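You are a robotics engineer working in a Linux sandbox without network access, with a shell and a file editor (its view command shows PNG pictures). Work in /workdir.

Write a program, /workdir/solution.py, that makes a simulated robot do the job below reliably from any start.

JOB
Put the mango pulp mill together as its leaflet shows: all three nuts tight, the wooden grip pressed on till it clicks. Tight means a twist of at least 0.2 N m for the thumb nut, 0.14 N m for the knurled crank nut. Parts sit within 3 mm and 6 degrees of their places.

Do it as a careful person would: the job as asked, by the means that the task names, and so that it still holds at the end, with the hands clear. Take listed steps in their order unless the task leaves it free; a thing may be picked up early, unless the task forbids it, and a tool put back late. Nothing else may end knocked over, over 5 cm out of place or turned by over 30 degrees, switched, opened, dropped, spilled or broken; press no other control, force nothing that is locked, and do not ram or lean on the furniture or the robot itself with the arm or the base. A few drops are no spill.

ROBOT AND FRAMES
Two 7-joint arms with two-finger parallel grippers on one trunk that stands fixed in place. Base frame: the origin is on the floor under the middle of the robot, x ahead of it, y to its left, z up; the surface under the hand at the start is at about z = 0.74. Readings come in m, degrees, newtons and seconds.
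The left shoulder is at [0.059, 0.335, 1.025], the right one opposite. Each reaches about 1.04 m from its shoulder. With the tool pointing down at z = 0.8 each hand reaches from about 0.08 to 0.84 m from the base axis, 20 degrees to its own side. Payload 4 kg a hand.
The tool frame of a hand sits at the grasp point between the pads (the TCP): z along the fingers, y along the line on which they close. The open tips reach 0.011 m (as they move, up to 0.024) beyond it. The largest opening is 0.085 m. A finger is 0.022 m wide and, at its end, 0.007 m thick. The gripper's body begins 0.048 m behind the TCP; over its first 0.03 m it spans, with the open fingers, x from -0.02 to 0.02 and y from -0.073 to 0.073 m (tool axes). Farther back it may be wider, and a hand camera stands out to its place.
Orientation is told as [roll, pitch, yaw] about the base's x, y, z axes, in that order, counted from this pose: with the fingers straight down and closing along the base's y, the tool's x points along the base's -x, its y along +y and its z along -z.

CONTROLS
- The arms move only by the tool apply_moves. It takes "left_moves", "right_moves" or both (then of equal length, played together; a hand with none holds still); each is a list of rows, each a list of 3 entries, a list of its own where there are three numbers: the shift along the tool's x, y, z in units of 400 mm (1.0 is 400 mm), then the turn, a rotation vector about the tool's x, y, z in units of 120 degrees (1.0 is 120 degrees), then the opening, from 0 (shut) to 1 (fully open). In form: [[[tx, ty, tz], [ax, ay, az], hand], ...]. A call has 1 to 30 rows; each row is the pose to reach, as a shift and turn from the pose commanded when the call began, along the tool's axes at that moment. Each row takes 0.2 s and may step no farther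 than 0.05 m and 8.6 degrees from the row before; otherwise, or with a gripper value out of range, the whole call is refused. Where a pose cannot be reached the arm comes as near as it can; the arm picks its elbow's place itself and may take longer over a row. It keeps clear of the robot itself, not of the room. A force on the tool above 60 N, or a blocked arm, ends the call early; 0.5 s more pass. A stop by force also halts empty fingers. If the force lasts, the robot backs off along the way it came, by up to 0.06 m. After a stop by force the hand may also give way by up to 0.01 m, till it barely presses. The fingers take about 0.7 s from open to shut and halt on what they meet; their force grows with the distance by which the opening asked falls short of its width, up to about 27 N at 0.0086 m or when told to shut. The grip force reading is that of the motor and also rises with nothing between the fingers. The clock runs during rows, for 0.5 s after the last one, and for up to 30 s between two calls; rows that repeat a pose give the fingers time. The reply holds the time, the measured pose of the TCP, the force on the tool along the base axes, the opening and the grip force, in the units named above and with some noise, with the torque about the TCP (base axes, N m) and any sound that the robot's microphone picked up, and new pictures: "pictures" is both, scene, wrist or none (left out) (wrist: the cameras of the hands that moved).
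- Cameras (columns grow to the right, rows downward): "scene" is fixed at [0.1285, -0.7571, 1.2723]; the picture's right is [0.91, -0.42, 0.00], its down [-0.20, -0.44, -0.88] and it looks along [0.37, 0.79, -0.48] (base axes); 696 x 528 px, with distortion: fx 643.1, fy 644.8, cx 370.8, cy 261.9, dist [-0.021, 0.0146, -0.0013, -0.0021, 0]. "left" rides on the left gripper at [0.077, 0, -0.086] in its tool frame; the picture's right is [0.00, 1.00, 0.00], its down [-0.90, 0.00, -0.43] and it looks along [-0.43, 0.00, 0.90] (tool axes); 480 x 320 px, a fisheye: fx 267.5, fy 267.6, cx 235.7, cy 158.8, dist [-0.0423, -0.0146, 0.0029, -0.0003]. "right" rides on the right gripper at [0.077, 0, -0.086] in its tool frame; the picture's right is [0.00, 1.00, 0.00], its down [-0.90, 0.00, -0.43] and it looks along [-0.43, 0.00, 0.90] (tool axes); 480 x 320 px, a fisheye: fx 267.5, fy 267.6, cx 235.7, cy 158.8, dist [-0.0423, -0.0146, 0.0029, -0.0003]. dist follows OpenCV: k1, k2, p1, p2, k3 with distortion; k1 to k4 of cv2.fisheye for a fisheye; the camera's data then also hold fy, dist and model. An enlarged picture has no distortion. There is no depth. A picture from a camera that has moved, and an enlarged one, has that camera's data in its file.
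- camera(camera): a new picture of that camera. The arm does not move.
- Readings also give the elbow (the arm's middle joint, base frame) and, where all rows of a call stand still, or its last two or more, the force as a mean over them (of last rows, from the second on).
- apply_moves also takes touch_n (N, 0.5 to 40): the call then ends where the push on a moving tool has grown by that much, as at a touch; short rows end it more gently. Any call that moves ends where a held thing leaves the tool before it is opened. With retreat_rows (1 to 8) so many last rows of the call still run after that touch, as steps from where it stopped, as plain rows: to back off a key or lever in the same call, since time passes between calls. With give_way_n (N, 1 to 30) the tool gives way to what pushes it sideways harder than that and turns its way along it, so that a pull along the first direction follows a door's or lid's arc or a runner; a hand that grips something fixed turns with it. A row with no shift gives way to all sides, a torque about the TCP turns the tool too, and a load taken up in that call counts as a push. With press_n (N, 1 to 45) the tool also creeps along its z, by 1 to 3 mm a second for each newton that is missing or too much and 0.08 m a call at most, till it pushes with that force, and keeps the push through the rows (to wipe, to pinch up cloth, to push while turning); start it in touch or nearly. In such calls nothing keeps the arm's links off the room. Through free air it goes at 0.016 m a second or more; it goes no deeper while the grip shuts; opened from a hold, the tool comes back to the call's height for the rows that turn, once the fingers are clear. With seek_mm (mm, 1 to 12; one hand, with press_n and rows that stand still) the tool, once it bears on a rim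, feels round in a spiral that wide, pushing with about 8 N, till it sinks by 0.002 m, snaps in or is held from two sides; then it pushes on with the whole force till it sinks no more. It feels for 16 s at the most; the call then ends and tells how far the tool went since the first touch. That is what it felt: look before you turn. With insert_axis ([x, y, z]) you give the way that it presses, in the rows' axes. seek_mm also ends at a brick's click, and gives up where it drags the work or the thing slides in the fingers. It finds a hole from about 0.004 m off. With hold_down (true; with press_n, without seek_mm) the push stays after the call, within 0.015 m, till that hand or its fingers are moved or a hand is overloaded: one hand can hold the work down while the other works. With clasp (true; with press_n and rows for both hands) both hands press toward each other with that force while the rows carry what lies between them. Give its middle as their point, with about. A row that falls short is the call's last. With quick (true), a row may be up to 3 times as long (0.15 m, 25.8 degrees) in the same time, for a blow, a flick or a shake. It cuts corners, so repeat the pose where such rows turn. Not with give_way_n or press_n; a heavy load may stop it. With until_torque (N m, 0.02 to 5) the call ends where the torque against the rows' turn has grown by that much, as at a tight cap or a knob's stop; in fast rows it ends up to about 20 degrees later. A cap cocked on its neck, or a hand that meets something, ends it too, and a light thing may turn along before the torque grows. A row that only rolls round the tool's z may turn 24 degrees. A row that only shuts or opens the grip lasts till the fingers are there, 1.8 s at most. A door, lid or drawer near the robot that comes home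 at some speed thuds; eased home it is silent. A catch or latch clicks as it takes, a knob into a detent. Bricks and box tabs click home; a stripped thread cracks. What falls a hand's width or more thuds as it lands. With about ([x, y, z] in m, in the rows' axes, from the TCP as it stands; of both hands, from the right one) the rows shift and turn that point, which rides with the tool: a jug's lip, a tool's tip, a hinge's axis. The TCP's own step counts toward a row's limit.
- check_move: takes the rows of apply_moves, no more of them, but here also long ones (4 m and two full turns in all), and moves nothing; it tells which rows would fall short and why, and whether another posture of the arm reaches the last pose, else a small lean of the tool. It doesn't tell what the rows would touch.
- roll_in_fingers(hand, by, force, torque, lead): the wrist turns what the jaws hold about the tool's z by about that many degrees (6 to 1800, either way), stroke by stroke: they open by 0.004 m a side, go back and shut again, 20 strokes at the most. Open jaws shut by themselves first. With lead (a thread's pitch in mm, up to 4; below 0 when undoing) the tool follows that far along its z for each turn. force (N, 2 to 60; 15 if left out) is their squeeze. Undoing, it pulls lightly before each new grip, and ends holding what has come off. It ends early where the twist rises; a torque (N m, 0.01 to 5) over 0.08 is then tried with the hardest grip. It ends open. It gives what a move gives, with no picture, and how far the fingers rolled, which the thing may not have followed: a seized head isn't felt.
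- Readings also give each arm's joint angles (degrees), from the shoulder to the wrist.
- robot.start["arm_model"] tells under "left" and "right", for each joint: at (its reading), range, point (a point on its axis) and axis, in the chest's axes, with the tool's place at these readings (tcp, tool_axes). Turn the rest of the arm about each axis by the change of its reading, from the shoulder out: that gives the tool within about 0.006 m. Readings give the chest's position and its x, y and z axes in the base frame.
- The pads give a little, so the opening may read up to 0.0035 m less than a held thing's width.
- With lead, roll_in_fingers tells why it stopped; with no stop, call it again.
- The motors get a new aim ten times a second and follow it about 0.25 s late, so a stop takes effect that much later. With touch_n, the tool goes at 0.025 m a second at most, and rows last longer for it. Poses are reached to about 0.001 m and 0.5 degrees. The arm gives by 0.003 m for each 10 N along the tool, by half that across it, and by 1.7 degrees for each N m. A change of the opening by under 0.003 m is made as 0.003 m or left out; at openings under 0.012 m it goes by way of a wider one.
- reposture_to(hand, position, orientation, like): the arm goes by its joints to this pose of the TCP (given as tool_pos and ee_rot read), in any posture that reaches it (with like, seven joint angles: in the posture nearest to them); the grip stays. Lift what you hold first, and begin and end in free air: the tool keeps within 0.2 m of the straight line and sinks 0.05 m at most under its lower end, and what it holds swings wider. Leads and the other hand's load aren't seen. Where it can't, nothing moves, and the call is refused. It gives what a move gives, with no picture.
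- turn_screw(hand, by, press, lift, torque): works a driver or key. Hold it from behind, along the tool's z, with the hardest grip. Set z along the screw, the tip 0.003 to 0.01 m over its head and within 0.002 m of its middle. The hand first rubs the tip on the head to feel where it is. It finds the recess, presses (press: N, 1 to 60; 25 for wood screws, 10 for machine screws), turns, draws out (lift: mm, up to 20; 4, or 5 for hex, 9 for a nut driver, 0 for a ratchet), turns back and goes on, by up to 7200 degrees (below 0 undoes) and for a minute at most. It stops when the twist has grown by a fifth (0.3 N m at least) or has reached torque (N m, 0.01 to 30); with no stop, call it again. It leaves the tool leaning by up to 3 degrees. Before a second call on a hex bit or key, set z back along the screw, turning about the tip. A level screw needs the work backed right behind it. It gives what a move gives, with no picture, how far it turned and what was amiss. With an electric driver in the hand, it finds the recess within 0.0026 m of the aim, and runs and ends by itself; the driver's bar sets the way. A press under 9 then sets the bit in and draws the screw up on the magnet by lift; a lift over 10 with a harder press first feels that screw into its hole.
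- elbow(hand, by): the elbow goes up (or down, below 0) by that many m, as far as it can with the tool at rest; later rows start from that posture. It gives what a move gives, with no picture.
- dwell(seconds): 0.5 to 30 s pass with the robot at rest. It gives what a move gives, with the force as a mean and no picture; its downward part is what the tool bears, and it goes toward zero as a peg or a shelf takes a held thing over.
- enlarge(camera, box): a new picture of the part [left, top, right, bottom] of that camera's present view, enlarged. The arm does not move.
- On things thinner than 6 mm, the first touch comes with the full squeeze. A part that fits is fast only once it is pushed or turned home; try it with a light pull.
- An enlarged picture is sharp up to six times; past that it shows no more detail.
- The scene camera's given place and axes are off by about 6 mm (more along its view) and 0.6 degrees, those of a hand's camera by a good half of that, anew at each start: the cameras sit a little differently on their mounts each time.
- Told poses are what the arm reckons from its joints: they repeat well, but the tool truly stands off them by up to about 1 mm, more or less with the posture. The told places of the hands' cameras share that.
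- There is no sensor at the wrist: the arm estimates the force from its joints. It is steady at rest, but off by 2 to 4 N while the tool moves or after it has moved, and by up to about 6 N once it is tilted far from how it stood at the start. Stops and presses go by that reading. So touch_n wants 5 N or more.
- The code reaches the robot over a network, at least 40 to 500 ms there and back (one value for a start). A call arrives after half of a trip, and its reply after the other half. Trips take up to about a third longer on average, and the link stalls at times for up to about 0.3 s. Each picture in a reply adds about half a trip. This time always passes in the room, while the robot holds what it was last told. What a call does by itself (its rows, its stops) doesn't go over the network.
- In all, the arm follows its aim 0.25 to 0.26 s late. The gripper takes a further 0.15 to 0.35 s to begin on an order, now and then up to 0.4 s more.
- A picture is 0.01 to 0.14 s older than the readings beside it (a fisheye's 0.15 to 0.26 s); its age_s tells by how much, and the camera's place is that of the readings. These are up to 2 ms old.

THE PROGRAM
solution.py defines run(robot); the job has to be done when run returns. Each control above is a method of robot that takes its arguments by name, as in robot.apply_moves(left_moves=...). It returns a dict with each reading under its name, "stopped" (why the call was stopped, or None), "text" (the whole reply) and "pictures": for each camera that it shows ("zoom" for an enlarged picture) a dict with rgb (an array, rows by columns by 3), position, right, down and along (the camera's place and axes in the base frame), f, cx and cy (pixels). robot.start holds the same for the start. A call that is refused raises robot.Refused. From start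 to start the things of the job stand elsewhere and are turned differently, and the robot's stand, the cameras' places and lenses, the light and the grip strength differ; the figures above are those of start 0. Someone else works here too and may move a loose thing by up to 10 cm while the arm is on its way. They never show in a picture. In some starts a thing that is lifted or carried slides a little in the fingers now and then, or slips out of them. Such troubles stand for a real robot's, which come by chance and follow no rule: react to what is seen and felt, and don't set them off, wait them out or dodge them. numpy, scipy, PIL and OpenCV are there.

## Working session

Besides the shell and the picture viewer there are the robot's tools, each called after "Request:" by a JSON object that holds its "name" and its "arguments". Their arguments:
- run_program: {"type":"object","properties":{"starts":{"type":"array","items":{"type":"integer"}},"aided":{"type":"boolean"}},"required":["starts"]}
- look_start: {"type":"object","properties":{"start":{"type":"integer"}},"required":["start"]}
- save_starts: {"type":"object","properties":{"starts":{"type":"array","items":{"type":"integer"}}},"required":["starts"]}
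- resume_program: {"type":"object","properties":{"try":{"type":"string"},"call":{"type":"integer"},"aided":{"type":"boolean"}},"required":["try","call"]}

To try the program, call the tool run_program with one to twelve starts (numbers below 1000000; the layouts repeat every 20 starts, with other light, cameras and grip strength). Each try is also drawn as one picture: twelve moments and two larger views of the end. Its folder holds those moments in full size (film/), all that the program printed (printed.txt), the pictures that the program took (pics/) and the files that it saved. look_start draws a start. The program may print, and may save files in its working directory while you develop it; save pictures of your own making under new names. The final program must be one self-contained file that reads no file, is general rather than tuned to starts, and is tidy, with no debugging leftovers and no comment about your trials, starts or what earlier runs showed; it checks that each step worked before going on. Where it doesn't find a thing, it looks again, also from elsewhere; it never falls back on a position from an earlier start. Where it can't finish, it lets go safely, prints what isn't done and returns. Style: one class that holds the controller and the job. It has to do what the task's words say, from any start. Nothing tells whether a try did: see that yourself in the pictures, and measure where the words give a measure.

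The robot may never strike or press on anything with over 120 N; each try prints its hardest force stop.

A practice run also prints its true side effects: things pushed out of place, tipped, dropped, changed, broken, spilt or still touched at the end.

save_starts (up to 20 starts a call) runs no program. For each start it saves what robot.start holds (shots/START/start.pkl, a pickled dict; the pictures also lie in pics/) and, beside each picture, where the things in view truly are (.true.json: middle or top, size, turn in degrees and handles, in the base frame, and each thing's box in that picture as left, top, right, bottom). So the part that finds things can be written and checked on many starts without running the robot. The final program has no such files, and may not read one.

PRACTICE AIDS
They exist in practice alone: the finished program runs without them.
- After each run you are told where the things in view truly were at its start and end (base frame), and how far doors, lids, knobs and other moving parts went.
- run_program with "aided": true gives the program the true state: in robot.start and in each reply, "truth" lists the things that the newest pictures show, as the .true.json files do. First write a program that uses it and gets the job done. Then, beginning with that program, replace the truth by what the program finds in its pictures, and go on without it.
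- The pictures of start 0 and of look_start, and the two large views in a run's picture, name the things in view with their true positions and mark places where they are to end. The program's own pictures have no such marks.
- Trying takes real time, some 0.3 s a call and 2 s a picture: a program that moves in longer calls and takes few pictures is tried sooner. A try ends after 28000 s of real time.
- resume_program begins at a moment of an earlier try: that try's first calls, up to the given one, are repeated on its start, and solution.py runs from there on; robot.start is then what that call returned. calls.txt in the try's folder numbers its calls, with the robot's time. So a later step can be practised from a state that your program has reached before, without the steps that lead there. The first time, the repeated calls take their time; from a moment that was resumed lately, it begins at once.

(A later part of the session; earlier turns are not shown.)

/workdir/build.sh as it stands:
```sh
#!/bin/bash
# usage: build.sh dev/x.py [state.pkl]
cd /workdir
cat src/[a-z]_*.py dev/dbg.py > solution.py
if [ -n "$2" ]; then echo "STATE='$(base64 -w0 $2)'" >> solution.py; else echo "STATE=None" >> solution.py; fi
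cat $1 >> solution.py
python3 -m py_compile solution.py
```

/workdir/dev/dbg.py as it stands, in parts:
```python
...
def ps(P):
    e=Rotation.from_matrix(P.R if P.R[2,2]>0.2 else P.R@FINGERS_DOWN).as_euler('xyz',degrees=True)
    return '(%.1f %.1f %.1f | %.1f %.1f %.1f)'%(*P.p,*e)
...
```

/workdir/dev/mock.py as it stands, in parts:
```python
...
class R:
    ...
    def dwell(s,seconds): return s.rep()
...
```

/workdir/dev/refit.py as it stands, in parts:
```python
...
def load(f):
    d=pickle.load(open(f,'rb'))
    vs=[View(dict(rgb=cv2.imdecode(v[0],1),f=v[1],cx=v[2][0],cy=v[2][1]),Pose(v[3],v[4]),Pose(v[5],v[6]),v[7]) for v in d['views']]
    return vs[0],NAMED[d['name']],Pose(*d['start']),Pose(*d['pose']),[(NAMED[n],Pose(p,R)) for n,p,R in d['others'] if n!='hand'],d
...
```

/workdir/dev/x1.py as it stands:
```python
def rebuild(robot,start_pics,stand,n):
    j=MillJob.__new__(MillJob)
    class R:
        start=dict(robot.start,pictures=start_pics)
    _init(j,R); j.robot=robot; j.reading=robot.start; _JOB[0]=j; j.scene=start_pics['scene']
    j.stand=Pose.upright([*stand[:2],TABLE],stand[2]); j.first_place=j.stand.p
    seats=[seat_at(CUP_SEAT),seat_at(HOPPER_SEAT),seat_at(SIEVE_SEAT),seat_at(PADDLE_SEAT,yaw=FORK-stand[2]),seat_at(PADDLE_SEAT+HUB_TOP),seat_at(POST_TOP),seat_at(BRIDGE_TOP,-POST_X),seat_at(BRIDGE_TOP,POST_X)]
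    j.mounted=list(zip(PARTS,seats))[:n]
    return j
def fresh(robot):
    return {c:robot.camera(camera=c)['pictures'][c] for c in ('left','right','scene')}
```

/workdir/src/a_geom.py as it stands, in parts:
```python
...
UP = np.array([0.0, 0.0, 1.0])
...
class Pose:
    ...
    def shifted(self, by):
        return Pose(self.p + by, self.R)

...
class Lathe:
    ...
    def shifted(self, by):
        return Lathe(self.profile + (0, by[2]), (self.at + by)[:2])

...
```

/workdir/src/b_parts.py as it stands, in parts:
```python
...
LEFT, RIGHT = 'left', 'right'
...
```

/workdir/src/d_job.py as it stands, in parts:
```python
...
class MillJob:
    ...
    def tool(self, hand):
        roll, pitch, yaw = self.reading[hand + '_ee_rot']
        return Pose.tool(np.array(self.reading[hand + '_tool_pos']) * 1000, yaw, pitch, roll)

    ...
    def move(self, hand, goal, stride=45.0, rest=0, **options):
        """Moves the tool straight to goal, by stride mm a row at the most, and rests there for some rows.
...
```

Request:
{"name": "run_program", "arguments": {"starts": [84,86,87,88,92,93,94,95,96,98,99,90]}}

```text
start 84: the program ran to its end; ended at 1453 s after 373 calls; force stops 0; side effects: none; picture: runs/036_start84/film.png
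truly, at the start (base frame, m): pulp mill stand middle [0.509, -0.082, 0.832], turned -82.0 degrees; pulp cup middle [0.414, 0.105, 0.773], turned -87.0 degrees; mill hopper middle [0.562, 0.239, 0.779], turned -87.0 degrees; sieve disc middle [0.417, 0.23, 0.752], turned -87.0 degrees; mill paddle middle [0.545, 0.105, 0.787], turned -87.0 degrees; shaft sleeve middle [0.517, -0.285, 0.755], turned -98.0 degrees; mill bridge middle [0.579, -0.38, 0.772], turned -98.0 degrees; mill crank middle [0.503, -0.384, 0.759], turned -98.0 degrees; thumb nut middle [0.398, -0.273, 0.753], turned -98.0 degrees; thumb nut middle [0.388, -0.342, 0.753], turned -98.0 degrees; knurled crank nut middle [0.376, -0.422, 0.752], turned -98.0 degrees; crank grip middle [0.434, -0.445, 0.761], turned -98.0 degrees; mill crank tray middle [0.48, -0.366, 0.754], turned -98.0 degrees; mill bowl tray middle [0.495, 0.18, 0.747], turned -87.0 degrees; pulp mill leaflet middle [0.79, -0.035, 0.873], turned -84.0 degrees
truly, at the end (base frame, m): pulp mill stand middle [0.509, -0.082, 0.832], turned -82.0 degrees; pulp cup middle [0.508, -0.082, 0.783], turned -69.0 degrees; mill hopper middle [0.508, -0.082, 0.854], turned -68.0 degrees; sieve disc middle [0.509, -0.082, 0.858], turned -70.0 degrees; mill paddle middle [0.501, -0.079, 0.896], turned 158.0 degrees; shaft sleeve middle [0.51, -0.082, 0.892], turned 79.0 degrees; mill bridge middle [0.509, -0.082, 0.909], turned -82.0 degrees; mill crank middle [0.512, -0.106, 0.935], turned -85.0 degrees; thumb nut middle [0.497, -0.003, 0.922], turned -128.0 degrees; thumb nut middle [0.52, -0.161, 0.922], turned -128.0 degrees; knurled crank nut middle [0.51, -0.082, 0.937], turned -6.0 degrees; crank grip middle [0.514, -0.132, 0.946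], turned -148.0 degrees; mill crank tray middle [0.48, -0.366, 0.754], turned -98.0 degrees; mill bowl tray middle [0.495, 0.18, 0.747], turned -87.0 degrees
The mill is put together.

start 86: the program ran to its end; ended at 1564 s after 367 calls; force stops 0; side effects: none; picture: runs/036_start86/film.png
truly, at the start (base frame, m): pulp mill stand middle [0.459, -0.007, 0.832], turned -19.0 degrees; pulp cup middle [0.412, 0.205, 0.773], turned -89.0 degrees; mill hopper middle [0.565, 0.332, 0.779], turned -89.0 degrees; sieve disc middle [0.42, 0.33, 0.752], turned -89.0 degrees; mill paddle middle [0.542, 0.2, 0.787], turned -89.0 degrees; shaft sleeve middle [0.5, -0.202, 0.755], turned -93.0 degrees; mill bridge middle [0.57, -0.291, 0.772], turned -93.0 degrees; mill crank middle [0.494, -0.301, 0.759], turned -93.0 degrees; thumb nut middle [0.38, -0.2, 0.753], turned -93.0 degrees; thumb nut middle [0.376, -0.27, 0.753], turned -93.0 degrees; knurled crank nut middle [0.371, -0.35, 0.752], turned -93.0 degrees; crank grip middle [0.43, -0.368, 0.761], turned -93.0 degrees; mill crank tray middle [0.47, -0.286, 0.754], turned -93.0 degrees; mill bowl tray middle [0.496, 0.276, 0.747], turned -89.0 degrees
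truly, at the end (base frame, m): pulp mill stand middle [0.459, -0.007, 0.832], turned -19.0 degrees; pulp cup middle [0.458, -0.008, 0.783], turned -99.0 degrees; mill hopper middle [0.46, -0.008, 0.854], turned -99.0 degrees; sieve disc middle [0.461, -0.007, 0.858], turned -103.0 degrees; mill paddle middle [0.454, -0.014, 0.896], turned -136.0 degrees; shaft sleeve middle [0.461, -0.007, 0.892], turned 150.0 degrees; mill bridge middle [0.461, -0.007, 0.909], turned -19.0 degrees; mill crank middle [0.484, -0.015, 0.935], turned -18.0 degrees; thumb nut middle [0.384, 0.019, 0.922], turned -126.0 degrees; thumb nut middle [0.535, -0.034, 0.922], turned -123.0 degrees; knurled crank nut middle [0.461, -0.007, 0.937], turned 63.0 degrees; crank grip middle [0.508, -0.023, 0.946], turned -77.0 degrees; mill crank tray middle [0.47, -0.286, 0.754], turned -93.0 degrees; mill bowl tray middle [0.496, 0.276, 0.747], turned -89.0 degrees
The mill is put together.

start 87: the program ran to its end; ended at 1064 s after 323 calls; force stops 0; side effects: none; picture: runs/036_start87/film.png
truly, at the start (base frame, m): pulp mill stand middle [0.716, -0.039, 0.832], turned -78.0 degrees; pulp cup middle [0.546, 0.183, 0.773], turned -93.0 degrees; mill hopper middle [0.708, 0.298, 0.779], turned -93.0 degrees; sieve disc middle [0.564, 0.307, 0.752], turned -93.0 degrees; mill paddle middle [0.676, 0.168, 0.787], turned -93.0 degrees; shaft sleeve middle [0.643, -0.229, 0.755], turned -90.0 degrees; mill bridge middle [0.718, -0.314, 0.772], turned -90.0 degrees; mill crank middle [0.643, -0.328, 0.759], turned -90.0 degrees; thumb nut middle [0.523, -0.234, 0.753], turned -90.0 degrees; thumb nut middle [0.523, -0.304, 0.753], turned -90.0 degrees; knurled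 crank nut middle [0.523, -0.384, 0.752], turned -90.0 degrees; crank grip middle [0.583, -0.399, 0.761], turned -90.0 degrees; mill crank tray middle [0.618, -0.314, 0.754], turned -90.0 degrees; mill bowl tray middle [0.635, 0.247, 0.747], turned -93.0 degrees
truly, at the end (base frame, m): pulp mill stand middle [0.591, -0.041, 0.832], turned -77.0 degrees; pulp cup middle [0.592, -0.041, 0.783], turned -70.0 degrees; mill hopper middle [0.591, -0.042, 0.854], turned -69.0 degrees; sieve disc middle [0.591, -0.042, 0.858], turned -66.0 degrees; mill paddle middle [0.584, -0.045, 0.896], turned -155.0 degrees; shaft sleeve middle [0.592, -0.041, 0.892], turned -107.0 degrees; mill bridge middle [0.592, -0.041, 0.909], turned -77.0 degrees; mill crank middle [0.594, -0.016, 0.933], turned 85.0 degrees; thumb nut middle [0.609, -0.119, 0.922], turned -124.0 degrees; thumb nut middle [0.573, 0.037, 0.922], turned -123.0 degrees; knurled crank nut middle [0.524, -0.384, 0.752], turned -94.0 degrees; crank grip middle [0.583, -0.399, 0.761], turned -90.0 degrees; mill crank tray middle [0.618, -0.314, 0.754], turned -90.0 degrees; mill bowl tray middle [0.635, 0.247, 0.747], turned -94.0 degrees
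Stopped because the left arm cannot reach its goal. Not done: crank nut, grip, turning the crank along the bridge.

start 88: the program ran to its end; ended at 1287 s after 339 calls; force stops 0; side effects: none; picture: runs/036_start88/film.png
truly, at the start (base frame, m): pulp mill stand middle [0.42, 0.068, 0.832], turned 109.0 degrees; pulp cup middle [0.412, 0.264, 0.773], turned -88.0 degrees; mill hopper middle [0.563, 0.394, 0.779], turned -88.0 degrees; sieve disc middle [0.419, 0.389, 0.752], turned -88.0 degrees; mill paddle middle [0.543, 0.261, 0.787], turned -88.0 degrees; shaft sleeve middle [0.519, -0.123, 0.755], turned -87.0 degrees; mill bridge middle [0.598, -0.204, 0.772], turned -87.0 degrees; mill crank middle [0.523, -0.222, 0.759], turned -87.0 degrees; thumb nut middle [0.399, -0.133, 0.753], turned -87.0 degrees; thumb nut middle [0.402, -0.203, 0.753], turned -87.0 degrees; knurled crank nut middle [0.406, -0.283, 0.752], turned -87.0 degrees; crank grip middle [0.467, -0.295, 0.761], turned -87.0 degrees; mill crank tray middle [0.498, -0.209, 0.754], turned -87.0 degrees; mill bowl tray middle [0.495, 0.337, 0.747], turned -88.0 degrees; pulp mill leaflet middle [0.809, 0.065, 0.873], turned -96.0 degrees
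truly, at the end (base frame, m): pulp mill stand middle [0.42, 0.068, 0.832], turned 109.0 degrees; pulp cup middle [0.42, 0.068, 0.783], turned -60.0 degrees; mill hopper middle [0.421, 0.068, 0.854], turned -60.0 degrees; sieve disc middle [0.42, 0.068, 0.858], turned -60.0 degrees; mill paddle middle [0.429, 0.067, 0.896], turned -10.0 degrees; shaft sleeve middle [0.42, 0.068, 0.892], turned -78.0 degrees; mill bridge middle [0.421, 0.068, 0.909], turned -71.0 degrees; mill crank middle [0.413, 0.092, 0.935], turned 107.0 degrees; thumb nut middle [0.395, 0.144, 0.922], turned -122.0 degrees; thumb nut middle [0.446, -0.008, 0.922], turned -120.0 degrees; knurled crank nut middle [0.42, 0.068, 0.937], turned -160.0 degrees; crank grip middle [0.405, 0.116, 0.946], turned 54.0 degrees; mill bowl tray middle [0.495, 0.337, 0.747], turned -88.0 degrees; mill crank tray middle [0.498, -0.209, 0.754], turned -87.0 degrees
The mill is put together.

start 92: the program ran to its end; ended at 1534 s after 394 calls; force stops 1, the hardest at 60 N; side effects: none; picture: runs/036_start92/film.png
truly, at the start (base frame, m): pulp mill stand middle [0.454, -0.016, 0.832], turned 165.0 degrees; pulp cup middle [0.341, 0.228, 0.773], turned -96.0 degrees; mill hopper middle [0.508, 0.336, 0.779], turned -96.0 degrees; sieve disc middle [0.364, 0.351, 0.752], turned -96.0 degrees; mill paddle middle [0.47, 0.207, 0.787], turned -96.0 degrees; shaft sleeve middle [0.436, -0.185, 0.755], turned -89.0 degrees; mill bridge middle [0.512, -0.269, 0.772], turned -89.0 degrees; mill crank middle [0.437, -0.284, 0.759], turned -89.0 degrees; thumb nut middle [0.316, -0.191, 0.753], turned -89.0 degrees; thumb nut middle [0.316, -0.261, 0.753], turned -89.0 degrees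; knurled crank nut middle [0.317, -0.341, 0.752], turned -89.0 degrees; crank grip middle [0.377, -0.356, 0.761], turned -89.0 degrees; mill bowl tray middle [0.433, 0.288, 0.747], turned -96.0 degrees; mill crank tray middle [0.412, -0.27, 0.754], turned -89.0 degrees; pulp mill leaflet middle [0.75, -0.005, 0.873], turned -77.0 degrees
truly, at the end (base frame, m): pulp mill stand middle [0.454, -0.015, 0.832], turned 165.0 degrees; pulp cup middle [0.454, -0.014, 0.783], turned -99.0 degrees; mill hopper middle [0.454, -0.014, 0.854], turned -100.0 degrees; sieve disc middle [0.454, -0.015, 0.858], turned -95.0 degrees; mill paddle middle [0.46, -0.009, 0.896], turned 45.0 degrees; shaft sleeve middle [0.454, -0.015, 0.892], turned -33.0 degrees; mill bridge middle [0.455, -0.015, 0.909], turned -15.0 degrees; mill crank middle [0.43, -0.01, 0.935], turned 167.0 degrees; thumb nut middle [0.376, 0.005, 0.922], turned -121.0 degrees; thumb nut middle [0.531, -0.036, 0.922], turned -123.0 degrees; knurled crank nut middle [0.454, -0.015, 0.937], turned -110.0 degrees; crank grip middle [0.405, -0.004, 0.946], turned 110.0 degrees; mill bowl tray middle [0.433, 0.288, 0.747], turned -96.0 degrees; mill crank tray middle [0.412, -0.27, 0.754], turned -89.0 degrees; ripe mango bottle middle [0.535, -0.66, 0.814], turned -40.0 degrees
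The mill is put together.

start 93: the program ran to its end; ended at 622 s after 229 calls; force stops 0; side effects: none; picture: runs/036_start93/film.png
truly, at the start (base frame, m): pulp mill stand middle [0.428, -0.08, 0.832], turned -169.0 degrees; pulp cup middle [0.3, 0.085, 0.773], turned -91.0 degrees; mill hopper middle [0.457, 0.208, 0.779], turned -91.0 degrees; sieve disc middle [0.312, 0.21, 0.752], turned -91.0 degrees; mill paddle middle [0.43, 0.076, 0.787], turned -91.0 degrees; shaft sleeve middle [0.395, -0.232, 0.755], turned -87.0 degrees; mill bridge middle [0.474, -0.312, 0.772], turned -87.0 degrees; mill crank middle [0.4, -0.331, 0.759], turned -87.0 degrees; thumb nut middle [0.275, -0.243, 0.753], turned -87.0 degrees; thumb nut middle [0.279, -0.313, 0.753], turned -87.0 degrees; knurled crank nut middle [0.284, -0.393, 0.752], turned -87.0 degrees; crank grip middle [0.344, -0.405, 0.761], turned -87.0 degrees; mill bowl tray middle [0.386, 0.154, 0.747], turned -91.0 degrees; mill crank tray middle [0.375, -0.318, 0.754], turned -87.0 degrees; pulp mill leaflet middle [0.694, -0.003, 0.873], turned -87.0 degrees
truly, at the end (base frame, m): pulp mill stand middle [0.428, -0.08, 0.832], turned -169.0 degrees; pulp cup middle [0.43, -0.081, 0.783], turned -70.0 degrees; mill hopper middle [0.428, -0.081, 0.854], turned -69.0 degrees; sieve disc middle [0.429, -0.081, 0.858], turned -69.0 degrees; mill paddle middle [0.436, -0.086, 0.896], turned -35.0 degrees; shaft sleeve middle [0.429, -0.081, 0.892], turned -102.0 degrees; mill bridge middle [0.428, -0.081, 0.909], turned -169.0 degrees; mill crank middle [0.4, -0.331, 0.759], turned -87.0 degrees; thumb nut middle [0.35, -0.096, 0.922], turned 8.0 degrees; thumb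 nut middle [0.28, -0.313, 0.753], turned -87.0 degrees; knurled crank nut middle [0.284, -0.393, 0.752], turned -87.0 degrees; crank grip middle [0.344, -0.405, 0.761], turned -87.0 degrees; mill crank tray middle [0.375, -0.318, 0.754], turned -87.0 degrees; mill bowl tray middle [0.386, 0.154, 0.747], turned -91.0 degrees
Stopped because the right arm cannot reach its goal. Not done: second thumb nut, crank, crank nut, grip, turning the crank along the bridge.

start 94: the program ran to its end; ended at 1472 s after 376 calls; force stops 0; side effects: none; picture: runs/036_start94/film.png
truly, at the start (base frame, m): pulp mill stand middle [0.421, -0.023, 0.832], turned 163.0 degrees; pulp cup middle [0.399, 0.158, 0.773], turned -92.0 degrees; mill hopper middle [0.558, 0.278, 0.779], turned -92.0 degrees; sieve disc middle [0.413, 0.282, 0.752], turned -92.0 degrees; mill paddle middle [0.529, 0.146, 0.787], turned -92.0 degrees; shaft sleeve middle [0.486, -0.218, 0.755], turned -89.0 degrees; mill bridge middle [0.563, -0.302, 0.772], turned -89.0 degrees; mill crank middle [0.488, -0.317, 0.759], turned -89.0 degrees; thumb nut middle [0.366, -0.225, 0.753], turned -89.0 degrees; thumb nut middle [0.368, -0.295, 0.753], turned -89.0 degrees; knurled crank nut middle [0.369, -0.375, 0.752], turned -89.0 degrees; crank grip middle [0.43, -0.389, 0.761], turned -89.0 degrees; mill bowl tray middle [0.486, 0.225, 0.747], turned -92.0 degrees; mill crank tray middle [0.463, -0.303, 0.754], turned -89.0 degrees; pulp mill leaflet middle [0.78, -0.045, 0.873], turned -84.0 degrees
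truly, at the end (base frame, m): pulp mill stand middle [0.421, -0.023, 0.832], turned 163.0 degrees; pulp cup middle [0.421, -0.024, 0.783], turned -100.0 degrees; mill hopper middle [0.42, -0.024, 0.854], turned -99.0 degrees; sieve disc middle [0.42, -0.025, 0.858], turned -97.0 degrees; mill paddle middle [0.427, -0.018, 0.896], turned 43.0 degrees; shaft sleeve middle [0.421, -0.026, 0.893], turned -25.0 degrees; mill bridge middle [0.421, -0.024, 0.909], turned -17.0 degrees; mill crank middle [0.397, -0.018, 0.935], turned 163.0 degrees; thumb nut middle [0.344, 0.0, 0.922], turned -122.0 degrees; thumb nut middle [0.498, -0.046, 0.922], turned -123.0 degrees; knurled crank nut middle [0.421, -0.024, 0.937], turned -108.0 degrees; crank grip middle [0.373, -0.01, 0.946], turned 106.0 degrees; mill crank tray middle [0.462, -0.304, 0.754], turned -89.0 degrees; mill bowl tray middle [0.486, 0.225, 0.747], turned -92.0 degrees
The mill is put together.

start 95: the program ran to its end; ended at 1586 s after 379 calls; force stops 0; side effects: none; picture: runs/036_start95/film.png
truly, at the start (base frame, m): pulp mill stand middle [0.463, -0.056, 0.832], turned -166.0 degrees; pulp cup middle [0.358, 0.176, 0.773], turned -92.0 degrees; mill hopper middle [0.518, 0.294, 0.779], turned -92.0 degrees; sieve disc middle [0.373, 0.301, 0.752], turned -92.0 degrees; mill paddle middle [0.487, 0.163, 0.787], turned -92.0 degrees; shaft sleeve middle [0.459, -0.203, 0.755], turned -90.0 degrees; mill bridge middle [0.534, -0.288, 0.772], turned -90.0 degrees; mill crank middle [0.459, -0.302, 0.759], turned -90.0 degrees; thumb nut middle [0.339, -0.208, 0.753], turned -90.0 degrees; thumb nut middle [0.339, -0.278, 0.753], turned -90.0 degrees; knurled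 crank nut middle [0.339, -0.358, 0.752], turned -90.0 degrees; crank grip middle [0.399, -0.373, 0.761], turned -90.0 degrees; mill crank tray middle [0.434, -0.288, 0.754], turned -90.0 degrees; mill bowl tray middle [0.445, 0.242, 0.747], turned -92.0 degrees; pulp mill leaflet middle [0.757, -0.052, 0.873], turned -104.0 degrees
truly, at the end (base frame, m): pulp mill stand middle [0.463, -0.056, 0.832], turned -166.0 degrees; pulp cup middle [0.463, -0.056, 0.783], turned -68.0 degrees; mill hopper middle [0.463, -0.056, 0.854], turned -69.0 degrees; sieve disc middle [0.464, -0.057, 0.858], turned -71.0 degrees; mill paddle middle [0.465, -0.048, 0.896], turned 74.0 degrees; shaft sleeve middle [0.462, -0.057, 0.892], turned 3.0 degrees; mill bridge middle [0.463, -0.056, 0.909], turned -166.0 degrees; mill crank middle [0.44, -0.064, 0.935], turned -164.0 degrees; thumb nut middle [0.54, -0.037, 0.922], turned -120.0 degrees; thumb nut middle [0.385, -0.076, 0.922], turned -120.0 degrees; knurled crank nut middle [0.463, -0.057, 0.937], turned -78.0 degrees; crank grip middle [0.415, -0.071, 0.946], turned 140.0 degrees; mill bowl tray middle [0.445, 0.242, 0.747], turned -92.0 degrees; mill crank tray middle [0.434, -0.288, 0.754], turned -90.0 degrees; ripe mango bottle middle [0.535, -0.71, 0.814], turned -40.0 degrees
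The mill is put together.

start 96: the program ran to its end; ended at 1394 s after 369 calls; force stops 0; side effects: none; picture: runs/036_start96/film.png
truly, at the start (base frame, m): pulp mill stand middle [0.474, -0.04, 0.832], turned 37.0 degrees; pulp cup middle [0.405, 0.175, 0.773], turned -89.0 degrees; mill hopper middle [0.557, 0.304, 0.779], turned -89.0 degrees; sieve disc middle [0.412, 0.301, 0.752], turned -89.0 degrees; mill paddle middle [0.535, 0.172, 0.787], turned -89.0 degrees; shaft sleeve middle [0.521, -0.235, 0.755], turned -96.0 degrees; mill bridge middle [0.587, -0.327, 0.772], turned -96.0 degrees; mill crank middle [0.511, -0.333, 0.759], turned -96.0 degrees; thumb nut middle [0.401, -0.227, 0.753], turned -96.0 degrees; thumb nut middle [0.394, -0.297, 0.753], turned -96.0 degrees; knurled crank nut middle [0.385, -0.376, 0.752], turned -96.0 degrees; crank grip middle [0.444, -0.397, 0.761], turned -96.0 degrees; mill bowl tray middle [0.489, 0.248, 0.747], turned -89.0 degrees; mill crank tray middle [0.487, -0.317, 0.754], turned -96.0 degrees; pulp mill leaflet middle [0.781, -0.118, 0.873], turned -93.0 degrees
truly, at the end (base frame, m): pulp mill stand middle [0.474, -0.04, 0.832], turned 37.0 degrees; pulp cup middle [0.473, -0.041, 0.783], turned -42.0 degrees; mill hopper middle [0.474, -0.04, 0.854], turned -41.0 degrees; sieve disc middle [0.473, -0.04, 0.858], turned -43.0 degrees; mill paddle middle [0.474, -0.049, 0.896], turned -84.0 degrees; shaft sleeve middle [0.473, -0.039, 0.892], turned -160.0 degrees; mill bridge middle [0.474, -0.04, 0.909], turned 37.0 degrees; mill crank middle [0.493, -0.026, 0.935], turned 36.0 degrees; thumb nut middle [0.538, 0.009, 0.922], turned -127.0 degrees; thumb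 nut middle [0.41, -0.088, 0.922], turned -127.0 degrees; knurled crank nut middle [0.473, -0.04, 0.937], turned 118.0 degrees; crank grip middle [0.513, -0.01, 0.946], turned -25.0 degrees; mill bowl tray middle [0.489, 0.248, 0.747], turned -89.0 degrees; mill crank tray middle [0.487, -0.317, 0.754], turned -96.0 degrees
The mill is put together.

start 98: the program ran to its end; ended at 1317 s after 371 calls; force stops 0; side effects: none; picture: runs/036_start98/film.png
truly, at the start (base frame, m): pulp mill stand middle [0.383, 0.025, 0.832], turned -95.0 degrees; pulp cup middle [0.361, 0.21, 0.773], turned -91.0 degrees; mill hopper middle [0.518, 0.333, 0.779], turned -91.0 degrees; sieve disc middle [0.373, 0.335, 0.752], turned -91.0 degrees; mill paddle middle [0.49, 0.201, 0.787], turned -91.0 degrees; shaft sleeve middle [0.465, -0.154, 0.755], turned -95.0 degrees; mill bridge middle [0.532, -0.246, 0.772], turned -95.0 degrees; mill crank middle [0.456, -0.253, 0.759], turned -95.0 degrees; thumb nut middle [0.345, -0.148, 0.753], turned -95.0 degrees; thumb nut middle [0.339, -0.218, 0.753], turned -95.0 degrees; knurled crank nut middle [0.332, -0.298, 0.752], turned -95.0 degrees; crank grip middle [0.39, -0.318, 0.761], turned -95.0 degrees; mill bowl tray middle [0.447, 0.279, 0.747], turned -91.0 degrees; mill crank tray middle [0.433, -0.237, 0.754], turned -95.0 degrees; pulp mill leaflet middle [0.719, 0.0, 0.873], turned -90.0 degrees
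truly, at the end (base frame, m): pulp mill stand middle [0.383, 0.025, 0.832], turned -96.0 degrees; pulp cup middle [0.383, 0.024, 0.783], turned -87.0 degrees; mill hopper middle [0.383, 0.025, 0.854], turned -86.0 degrees; sieve disc middle [0.384, 0.024, 0.858], turned -87.0 degrees; mill paddle middle [0.377, 0.03, 0.896], turned 145.0 degrees; shaft sleeve middle [0.385, 0.024, 0.892], turned 72.0 degrees; mill bridge middle [0.384, 0.024, 0.909], turned -95.0 degrees; mill crank middle [0.382, 0.0, 0.935], turned -95.0 degrees; thumb nut middle [0.391, 0.105, 0.922], turned -126.0 degrees; thumb nut middle [0.376, -0.055, 0.922], turned -130.0 degrees; knurled crank nut middle [0.384, 0.024, 0.937], turned -17.0 degrees; crank grip middle [0.38, -0.026, 0.946], turned -155.0 degrees; mill crank tray middle [0.433, -0.237, 0.754], turned -95.0 degrees; mill bowl tray middle [0.447, 0.279, 0.747], turned -91.0 degrees
The mill is put together.

start 99: the program ran to its end; ended at 1429 s after 386 calls; force stops 0; side effects: none; picture: runs/036_start99/film.png
truly, at the start (base frame, m): pulp mill stand middle [0.35, 0.024, 0.832], turned 169.0 degrees; pulp cup middle [0.312, 0.2, 0.773], turned -85.0 degrees; mill hopper middle [0.456, 0.337, 0.779], turned -85.0 degrees; sieve disc middle [0.312, 0.325, 0.752], turned -85.0 degrees; mill paddle middle [0.442, 0.203, 0.787], turned -85.0 degrees; shaft sleeve middle [0.416, -0.134, 0.755], turned -98.0 degrees; mill bridge middle [0.479, -0.229, 0.772], turned -98.0 degrees; mill crank middle [0.402, -0.233, 0.759], turned -98.0 degrees; thumb nut middle [0.297, -0.123, 0.753], turned -98.0 degrees; thumb nut middle [0.287, -0.192, 0.753], turned -98.0 degrees; knurled crank nut middle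 [0.276, -0.271, 0.752], turned -98.0 degrees; crank grip middle [0.333, -0.294, 0.761], turned -98.0 degrees; mill bowl tray middle [0.391, 0.276, 0.747], turned -85.0 degrees; mill crank tray middle [0.38, -0.215, 0.754], turned -98.0 degrees; pulp mill leaflet middle [0.705, -0.006, 0.873], turned -94.0 degrees; ripe mango bottle middle [0.485, -0.66, 0.814], turned -40.0 degrees
truly, at the end (base frame, m): pulp mill stand middle [0.35, 0.024, 0.832], turned 169.0 degrees; pulp cup middle [0.349, 0.023, 0.783], turned -82.0 degrees; mill hopper middle [0.35, 0.023, 0.854], turned -85.0 degrees; sieve disc middle [0.35, 0.023, 0.858], turned -85.0 degrees; mill paddle middle [0.356, 0.03, 0.896], turned 50.0 degrees; shaft sleeve middle [0.35, 0.023, 0.892], turned -32.0 degrees; mill bridge middle [0.35, 0.023, 0.909], turned 169.0 degrees; mill crank middle [0.327, 0.028, 0.935], turned 169.0 degrees; thumb nut middle [0.271, 0.039, 0.922], turned -131.0 degrees; thumb nut middle [0.428, 0.009, 0.922], turned -131.0 degrees; knurled crank nut middle [0.35, 0.023, 0.937], turned 11.0 degrees; crank grip middle [0.301, 0.033, 0.946], turned 107.0 degrees; mill bowl tray middle [0.391, 0.276, 0.747], turned -85.0 degrees; mill crank tray middle [0.38, -0.215, 0.754], turned -98.0 degrees
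The mill is put together.

start 90: the program ran to its end; ended at 1679 s after 402 calls; force stops 0; side effects: none; picture: runs/036_start90/film.png
truly, at the start (base frame, m): pulp mill stand middle [0.37, -0.042, 0.832], turned -153.0 degrees; pulp cup middle [0.314, 0.173, 0.773], turned -88.0 degrees; mill hopper middle [0.464, 0.304, 0.779], turned -88.0 degrees; sieve disc middle [0.319, 0.298, 0.752], turned -88.0 degrees; mill paddle middle [0.445, 0.171, 0.787], turned -88.0 degrees; shaft sleeve middle [0.42, -0.203, 0.755], turned -91.0 degrees; mill bridge middle [0.494, -0.289, 0.772], turned -91.0 degrees; mill crank middle [0.419, -0.302, 0.759], turned -91.0 degrees; thumb nut middle [0.3, -0.206, 0.753], turned -91.0 degrees; thumb nut middle [0.299, -0.276, 0.753], turned -91.0 degrees; knurled crank nut middle [0.298, -0.356, 0.752], turned -91.0 degrees; crank grip middle [0.358, -0.372, 0.761], turned -91.0 degrees; mill crank tray middle [0.394, -0.287, 0.754], turned -91.0 degrees; pulp mill leaflet middle [0.69, 0.007, 0.873], turned -97.0 degrees; mill bowl tray middle [0.396, 0.246, 0.747], turned -88.0 degrees
truly, at the end (base frame, m): pulp mill stand middle [0.37, -0.042, 0.832], turned -153.0 degrees; pulp cup middle [0.37, -0.043, 0.783], turned -50.0 degrees; mill hopper middle [0.37, -0.043, 0.854], turned -51.0 degrees; sieve disc middle [0.37, -0.043, 0.858], turned -49.0 degrees; mill paddle middle [0.371, -0.033, 0.896], turned 85.0 degrees; shaft sleeve middle [0.37, -0.043, 0.892], turned 12.0 degrees; mill bridge middle [0.37, -0.043, 0.909], turned -153.0 degrees; mill crank middle [0.348, -0.053, 0.935], turned -154.0 degrees; thumb nut middle [0.299, -0.079, 0.922], turned -123.0 degrees; thumb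 nut middle [0.441, -0.006, 0.922], turned 105.0 degrees; knurled crank nut middle [0.37, -0.042, 0.937], turned -80.0 degrees; crank grip middle [0.325, -0.064, 0.946], turned 149.0 degrees; mill bowl tray middle [0.396, 0.246, 0.747], turned -88.0 degrees; mill crank tray middle [0.394, -0.287, 0.754], turned -91.0 degrees; ripe mango bottle middle [0.485, -0.71, 0.814], turned -40.0 degrees
The mill is put together.
```

```bash
cd /workdir; for s in 84 86 87 88 92 93 94 95 96 98 99 90; do echo $s dwell $(grep -c dwell runs/036_start$s/calls.txt) elbow $(grep -c elbow runs/036_start$s/calls.txt); done; tail -30 runs/036_start87/calls.txt | cut -c1-260; echo; tail -30 runs/036_start93/calls.txt | cut -c1-260; ls runs/036_start87
```

```text
84 dwell 0 elbow 0
86 dwell 0 elbow 0
87 dwell 1 elbow 2
88 dwell 0 elbow 0
92 dwell 0 elbow 0
93 dwell 0 elbow 0
94 dwell 0 elbow 0
95 dwell 0 elbow 0
96 dwell 0 elbow 0
98 dwell 0 elbow 0
99 dwell 0 elbow 1
90 dwell 0 elbow 0
294 1003.4 s apply_moves
295 1003.5 s enlarge
296 1005.8 s apply_moves
297 1007.4 s apply_moves
298 1009.0 s apply_moves
299 1011.4 s apply_moves
300 1014.6 s apply_moves
301 1014.7 s enlarge
302 1017.7 s enlarge
303 1018.0 s enlarge
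304 1019.6 s apply_moves
305 1020.8 s apply_moves
306 1022.0 s apply_moves
307 1023.2 s apply_moves
308 1026.1 s apply_moves
309 1028.9 s apply_moves
310 1031.7 s apply_moves
311 1034.5 s apply_moves
312 1036.3 s apply_moves
313 1040.3 s apply_moves
314 1044.9 s apply_moves
315 1046.3 s apply_moves
316 1048.3 s apply_moves
317 1050.1 s apply_moves
318 1052.7 s apply_moves
319 1055.7 s apply_moves
320 1057.1 s apply_moves
321 1058.9 s apply_moves
322 1061.0 s apply_moves
323 1063.5 s apply_moves

200 573.2 s apply_moves
201 575.2 s apply_moves
202 575.4 s enlarge
203 577.6 s enlarge
204 578.0 s enlarge
205 579.4 s apply_moves
206 580.3 s apply_moves
207 581.4 s apply_moves
208 582.5 s apply_moves
209 583.7 s apply_moves
210 584.8 s apply_moves
211 585.7 s apply_moves
212 586.8 s apply_moves
213 588.3 s apply_moves
214 590.6 s apply_moves
215 593.9 s apply_moves
216 595.8 s apply_moves
217 597.8 s apply_moves
218 600.5 s apply_moves
219 603.5 s apply_moves
220 605.2 s apply_moves
221 607.1 s apply_moves
222 609.2 s apply_moves
223 611.8 s apply_moves
224 613.7 s apply_moves
225 615.4 s apply_moves
226 617.0 s apply_moves
227 618.5 s apply_moves
228 620.0 s apply_moves
229 622.2 s apply_moves
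calls.txt
film
film.png
pics
printed.txt
solution.py
```

View /workdir/runs/036_start87/film.png

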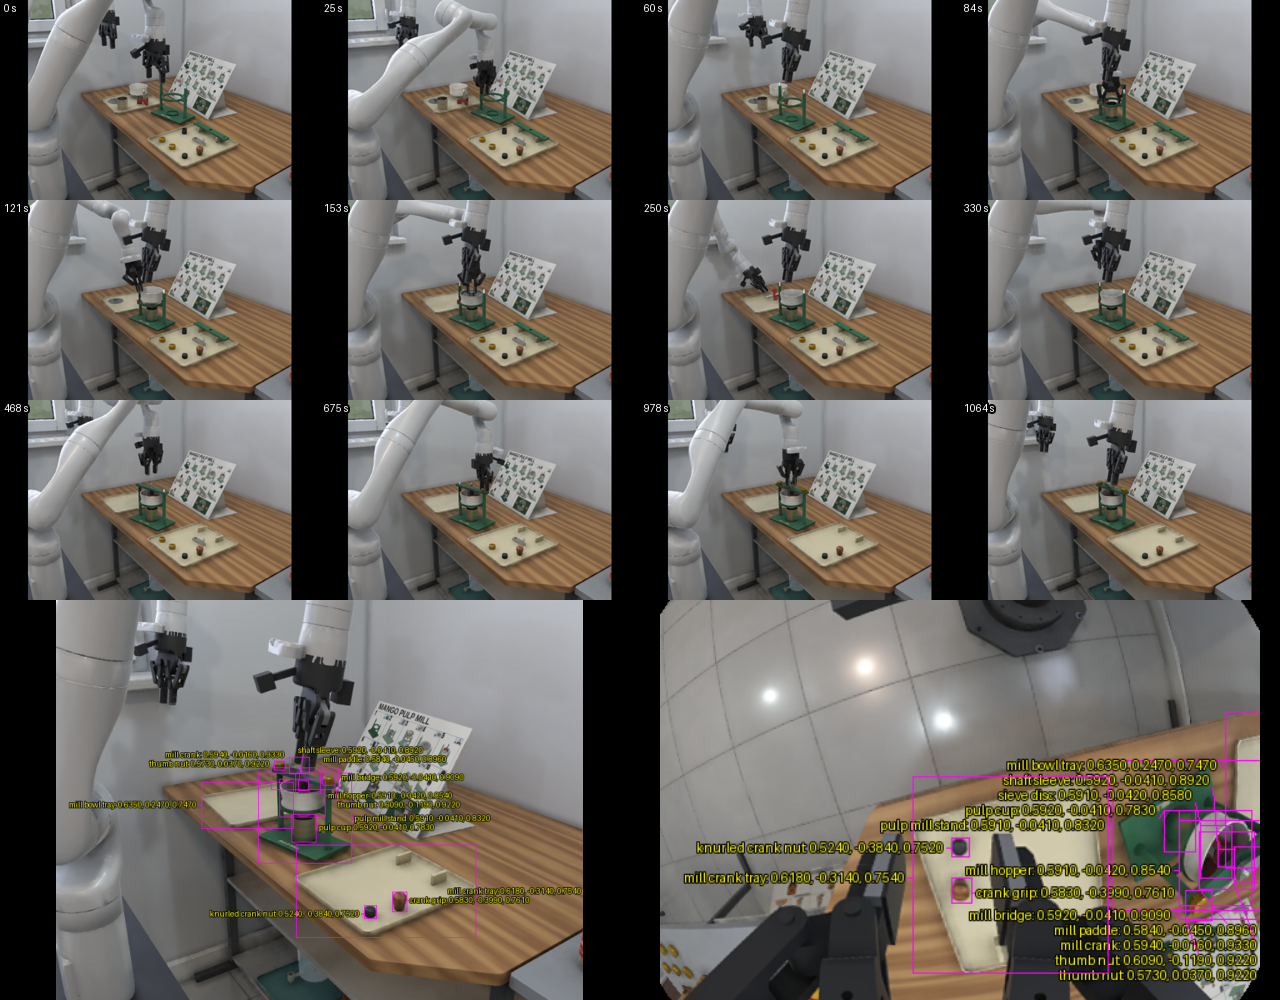

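View /workdir/runs/036_start93/film.png

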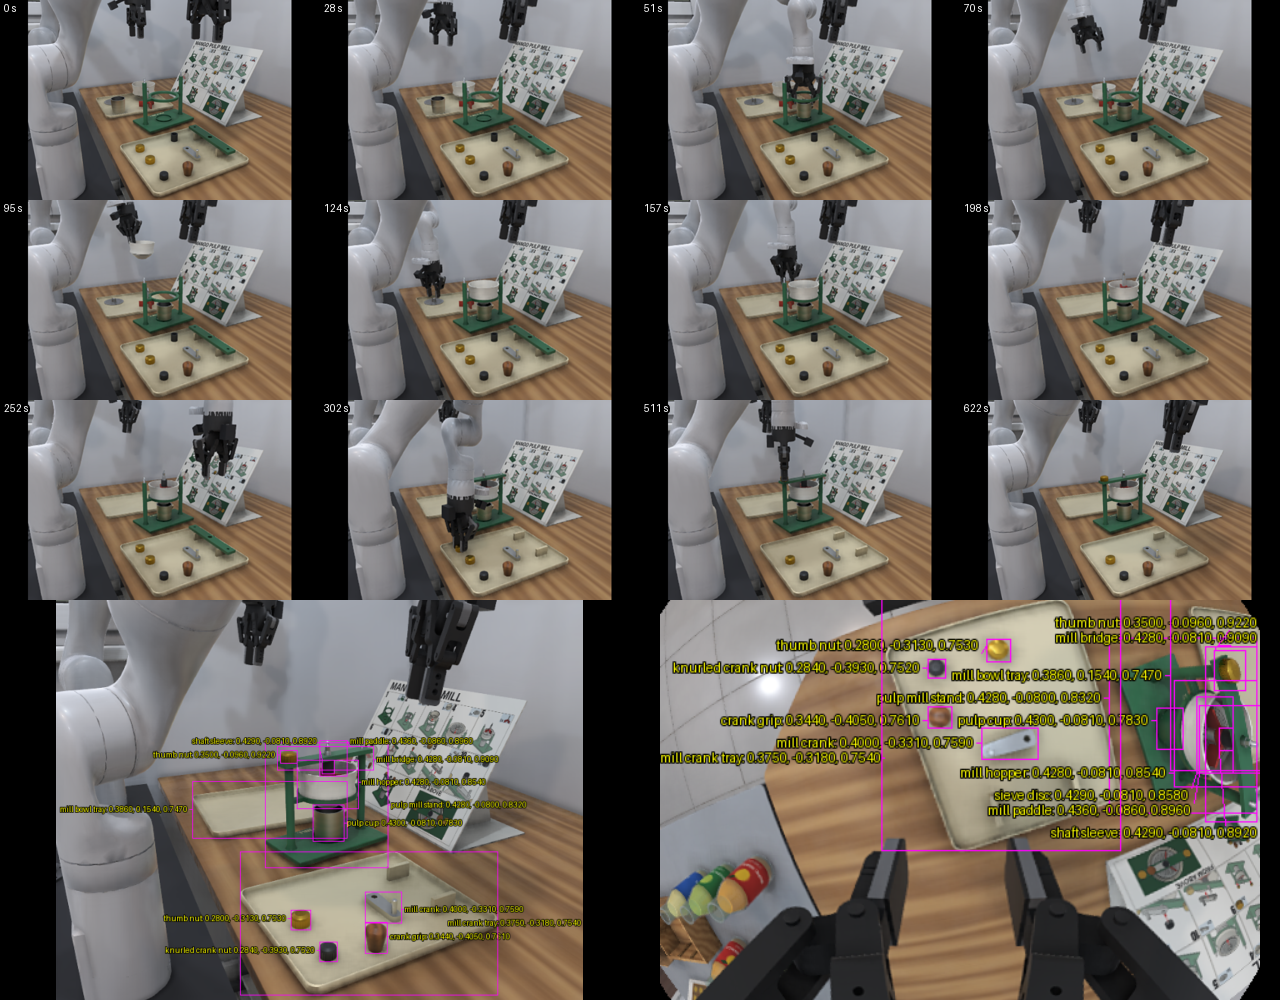

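```bash
cd /workdir; python3 - <<'E'
import pickle,numpy as np
st=pickle.load(open('shots/13/start.pkl','rb'))
for h in ('left','right'):
    m=st['arm_model'][h]
    print(h, m if not isinstance(m,dict) else {k:v for k,v in m.items()})
E
cat dev/x1.py > dev/x4.py; cat >> dev/x4.py <<'E'
def run(robot):
    print(robot.start['text'])
    j=rebuild(robot,fresh(robot),(428,-80,-169),7)
    r=robot.dwell(seconds=0.5); j.reading=r; print(r['text'])
    for rows in ([[[0,0,30/400],[0,0,0],0]],[[[0,0,-30/400],[0,0,0],0]]):
        print(robot.check_move(right_moves=rows)['text'])
    j.opening[RIGHT]=0
    g=j.tool(RIGHT).shifted(-20*UP)
    j.move(RIGHT,g,stride=10,rest=2); print(j.reading['text']); print(ps(g))
E
./build.sh dev/x4.py; sed -n 150,200p runs/036_start93/calls.txt | tr '\n' ';'
```

```text
left {'at': [7.88, 29.99, -49.61, 64.05, 22.44, 94.98, 128.65], 'range': [[-175.0, 175.0], [-126.0, 126.0], [-175.0, 175.0], [2.0, 145.0], [-175.0, 175.0], [-117.0, 117.0], [-175.0, 175.0]], 'point': [[0.06, 0.33, -0.1284], [0.0607, 0.3353, 0.0], [0.1658, 0.3272, 0.1822], [0.2652, 0.3093, 0.3668], [0.3903, 0.1437, 0.3876], [0.4561, 0.0613, 0.3969], [0.456, 0.061, 0.2294]], 'axis': [[0.0, 0.0, -1.0], [0.137, 0.9906, 0.0], [0.4951, -0.0685, 0.8661], [0.7422, 0.5515, -0.3807], [0.6227, -0.7775, 0.0878], [0.7805, 0.6251, -0.0005], [0.0002, -0.0011, -1.0]], 'slides': [False, False, False, False, False, False, False], 'tcp': [0.456, 0.0608, 0.0874], 'tool_axes': [[-1.0, -0.0008, -0.0002], [-0.0008, 1.0, -0.0011], [0.0002, -0.0011, -1.0]]}
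right {'at': [38.31, 13.08, 61.69, 87.89, -11.55, 85.86, -156.35], 'range': [[-175.0, 175.0], [-126.0, 126.0], [-175.0, 175.0], [2.0, 145.0], [-175.0, 175.0], [-117.0, 117.0], [-175.0, 175.0]], 'point': [[0.06, -0.33, -0.1284], [0.0633, -0.3342, 0.0], [0.1046, -0.3097, 0.2049], [0.1444, -0.2744, 0.4086], [0.3374, -0.3519, 0.3924], [0.4343, -0.394, 0.3848], [0.4345, -0.3938, 0.2174]], 'axis': [[0.0, 0.0, 1.0], [-0.6199, 0.7847, 0.0], [-0.1776, -0.1403, -0.9741], [0.379, 0.9037, -0.1992], [-0.9141, 0.3991, 0.0715], [0.4001, 0.9165, 0.0004], [-0.0009, -0.0001, 1.0]], 'slides': [False, False, False, False, False, False, False], 'tcp': [0.4346, -0.3938, 0.0753], 'tool_axes': [[-1.0, -0.0011, -0.0009], [-0.0011, 1.0, 0.0001], [0.0009, 0.0001, -1.0]]}
150 271.5 s apply_moves;151 273.0 s apply_moves;152 274.4 s apply_moves;153 275.8 s apply_moves;154 277.1 s apply_moves;155 278.4 s apply_moves;156 279.8 s apply_moves;157 281.1 s apply_moves;158 286.3 s apply_moves;159 287.8 s apply_moves;160 290.0 s apply_moves;161 290.2 s enlarge;162 293.3 s apply_moves;163 295.9 s apply_moves;164 296.2 s enlarge;165 298.4 s apply_moves;166 300.2 s apply_moves;167 301.9 s apply_moves;168 304.1 s apply_moves;169 306.6 s apply_moves;170 309.8 s apply_moves;171 310.0 s enlarge;172 312.3 s enlarge;173 312.9 s enlarge;174 314.6 s apply_moves;175 315.9 s apply_moves;176 317.3 s apply_moves;177 318.6 s apply_moves;178 320.8 s apply_moves;179 322.3 s apply_moves;180 324.3 s apply_moves;181 388.3 s roll_in_fingers;182 448.4 s roll_in_fingers;183 449.7 s apply_moves;184 511.3 s roll_in_fingers;185 512.7 s apply_moves;186 524.6 s roll_in_fingers;187 550.8 s roll_in_fingers;188 552.7 s apply_moves;189 552.9 s enlarge;190 555.3 s apply_moves;191 556.8 s apply_moves;192 558.4 s apply_moves;193 560.9 s apply_moves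;194 561.2 s enlarge;195 563.4 s apply_moves;196 565.2 s apply_moves;197 566.8 s apply_moves;198 568.9 s apply_moves;199 571.1 s apply_moves;200 573.2 s apply_moves;
```

Request:
{"name": "resume_program", "arguments": {"try": "036_start93", "call": 201}}

```text
start 93: the program ran to its end; ended at 580 s after 7 calls; force stops 0; side effects: pm nut2 is still touched; picture: runs/037_start93/film.png
truly, at the start (base frame, m): pulp mill stand middle [0.428, -0.08, 0.832], turned -169.0 degrees; pulp cup middle [0.3, 0.085, 0.773], turned -91.0 degrees; mill hopper middle [0.457, 0.208, 0.779], turned -91.0 degrees; sieve disc middle [0.312, 0.21, 0.752], turned -91.0 degrees; mill paddle middle [0.43, 0.076, 0.787], turned -91.0 degrees; shaft sleeve middle [0.395, -0.232, 0.755], turned -87.0 degrees; mill bridge middle [0.474, -0.312, 0.772], turned -87.0 degrees; mill crank middle [0.4, -0.331, 0.759], turned -87.0 degrees; thumb nut middle [0.275, -0.243, 0.753], turned -87.0 degrees; thumb nut middle [0.279, -0.313, 0.753], turned -87.0 degrees; knurled crank nut middle [0.284, -0.393, 0.752], turned -87.0 degrees; crank grip middle [0.344, -0.405, 0.761], turned -87.0 degrees; mill bowl tray middle [0.386, 0.154, 0.747], turned -91.0 degrees; mill crank tray middle [0.375, -0.318, 0.754], turned -87.0 degrees; pulp mill leaflet middle [0.694, -0.003, 0.873], turned -87.0 degrees
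truly, at the end (base frame, m): pulp mill stand middle [0.428, -0.08, 0.832], turned -169.0 degrees; pulp cup middle [0.43, -0.081, 0.783], turned -70.0 degrees; mill hopper middle [0.428, -0.081, 0.854], turned -69.0 degrees; sieve disc middle [0.429, -0.081, 0.858], turned -69.0 degrees; mill paddle middle [0.436, -0.086, 0.896], turned -35.0 degrees; shaft sleeve middle [0.429, -0.081, 0.892], turned -102.0 degrees; mill bridge middle [0.428, -0.081, 0.909], turned -169.0 degrees; mill crank middle [0.4, -0.331, 0.759], turned -87.0 degrees; thumb nut middle [0.35, -0.096, 0.922], turned 8.0 degrees; thumb nut middle [0.491, -0.082, 0.946], turned 7.0 degrees; knurled crank nut middle [0.284, -0.393, 0.752], turned -87.0 degrees; crank grip middle [0.344, -0.405, 0.761], turned -87.0 degrees; pulp mill leaflet middle [0.694, -0.003, 0.873], turned -87.0 degrees; mill bowl tray middle [0.386, 0.154, 0.747], turned -91.0 degrees; mill crank tray middle [0.375, -0.318, 0.754], turned -87.0 degrees
, 1.9, 87.5, 146.9]
left_elbow: [0.1599, 0.3569, 1.433]
right_tool_pos: [0.4896, -0.0794, 0.984]
right_ee_rot: [0.2, -8.2, -66.3]
right_contact_force: [-1.3, 0.4, 0.1]
right_moment: [-0.18, -0.13, -0.03]
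right_opening: 0.027
right_grip_force: 26.9
right_joint angles: [175.4, -55.6, 92.2, 81.2, 60.8, 99.6, 37.4]
right_elbow: [0.4039, -0.3449, 1.2679]
right hand out of reach, approached as far as the arm can: row 6 (row 6: joint 1 at its end (1 is at the shoulder); short by 0.017 m and 5.0 degrees)
right joints allow a turn about the tool's z of: [210.0, -140.0]
chest position: [0.0, -0.0001, 1.0249]
chest axes: [[1.0, 0.0, 0.0], [0.0, 1.0, 0.0], [0.0, 0.0, 1.0]]
clock: 577.5
left_tool_pos: [0.3997, 0.2392, 1.0694]
left_ee_rot: [0.1, 9.9, 15.3]
left_contact_force: [-1.3, 0.0, 1.7]
left_mean force: [-1.27, 0.08, 1.77]
left_moment: [-0.08, -0.07, 0.04]
left_opening: 0.0289
left_grip_force: 0.1
left_joint angles: [-11.7, 14.7, -29.7, 88.1, 1.9, 87.5, 146.9]
left_elbow: [0.1599, 0.3569, 1.433]
right_tool_pos: [0.4894, -0.0794, 0.9839]
right_ee_rot: [0.1, -8.2, -66.4]
right_contact_force: [-1.3, 0.4, 0.1]
right_mean force: [-1.26, 0.36, 0.09]
right_moment: [-0.19, -0.13, -0.03]
right_opening: 0.027
right_grip_force: 26.2
right_joint angles: [175.4, -55.6, 92.2, 81.2, 60.8, 99.7, 37.3]
right_elbow: [0.404, -0.346, 1.2682]
chest position: [0.0, -0.0001, 1.0249]
chest axes: [[1.0, 0.0, 0.0], [0.0, 1.0, 0.0], [0.0, 0.0, 1.0]]
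every row is in reach
right hand would fall short: row 1 (row 1: joint 1 at its end (1 is at the shoulder); short by 0.018 m and 0.0 degrees; another posture of the arm reaches the last pose)
clock: 579.9
left_tool_pos: [0.3997, 0.2391, 1.0695]
left_ee_rot: [0.1, 9.9, 15.2]
left_contact_force: [-1.2, 0.0, 1.8]
left_mean force: [-1.24, 0.06, 1.77]
left_moment: [-0.1, -0.07, 0.04]
left_opening: 0.0289
left_grip_force: 0.1
left_joint angles: [-11.7, 14.7, -29.7, 88.1, 1.9, 87.5, 146.9]
left_elbow: [0.1599, 0.3569, 1.433]
right_tool_pos: [0.4895, -0.0794, 0.9644]
right_ee_rot: [0.1, -8.3, -66.4]
right_contact_force: [-2.2, 1.5, 0.5]
right_mean force: [-2.21, 1.32, 0.39]
right_moment: [-0.28, -0.3, -0.07]
right_opening: 0.027
right_grip_force: 26.7
right_joint angles: [175.3, -57.0, 93.1, 83.3, 61.8, 97.7, 36.1]
right_elbow: [0.409, -0.3469, 1.259]
right joints allow a turn about the tool's z of: [210.0, -140.0]
chest position: [0.0, -0.0001, 1.0249]
chest axes: [[1.0, 0.0, 0.0], [0.0, 1.0, 0.0], [0.0, 0.0, 1.0]]
(489.4 -79.4 963.9 | 0.1 -8.2 -66.4)
```

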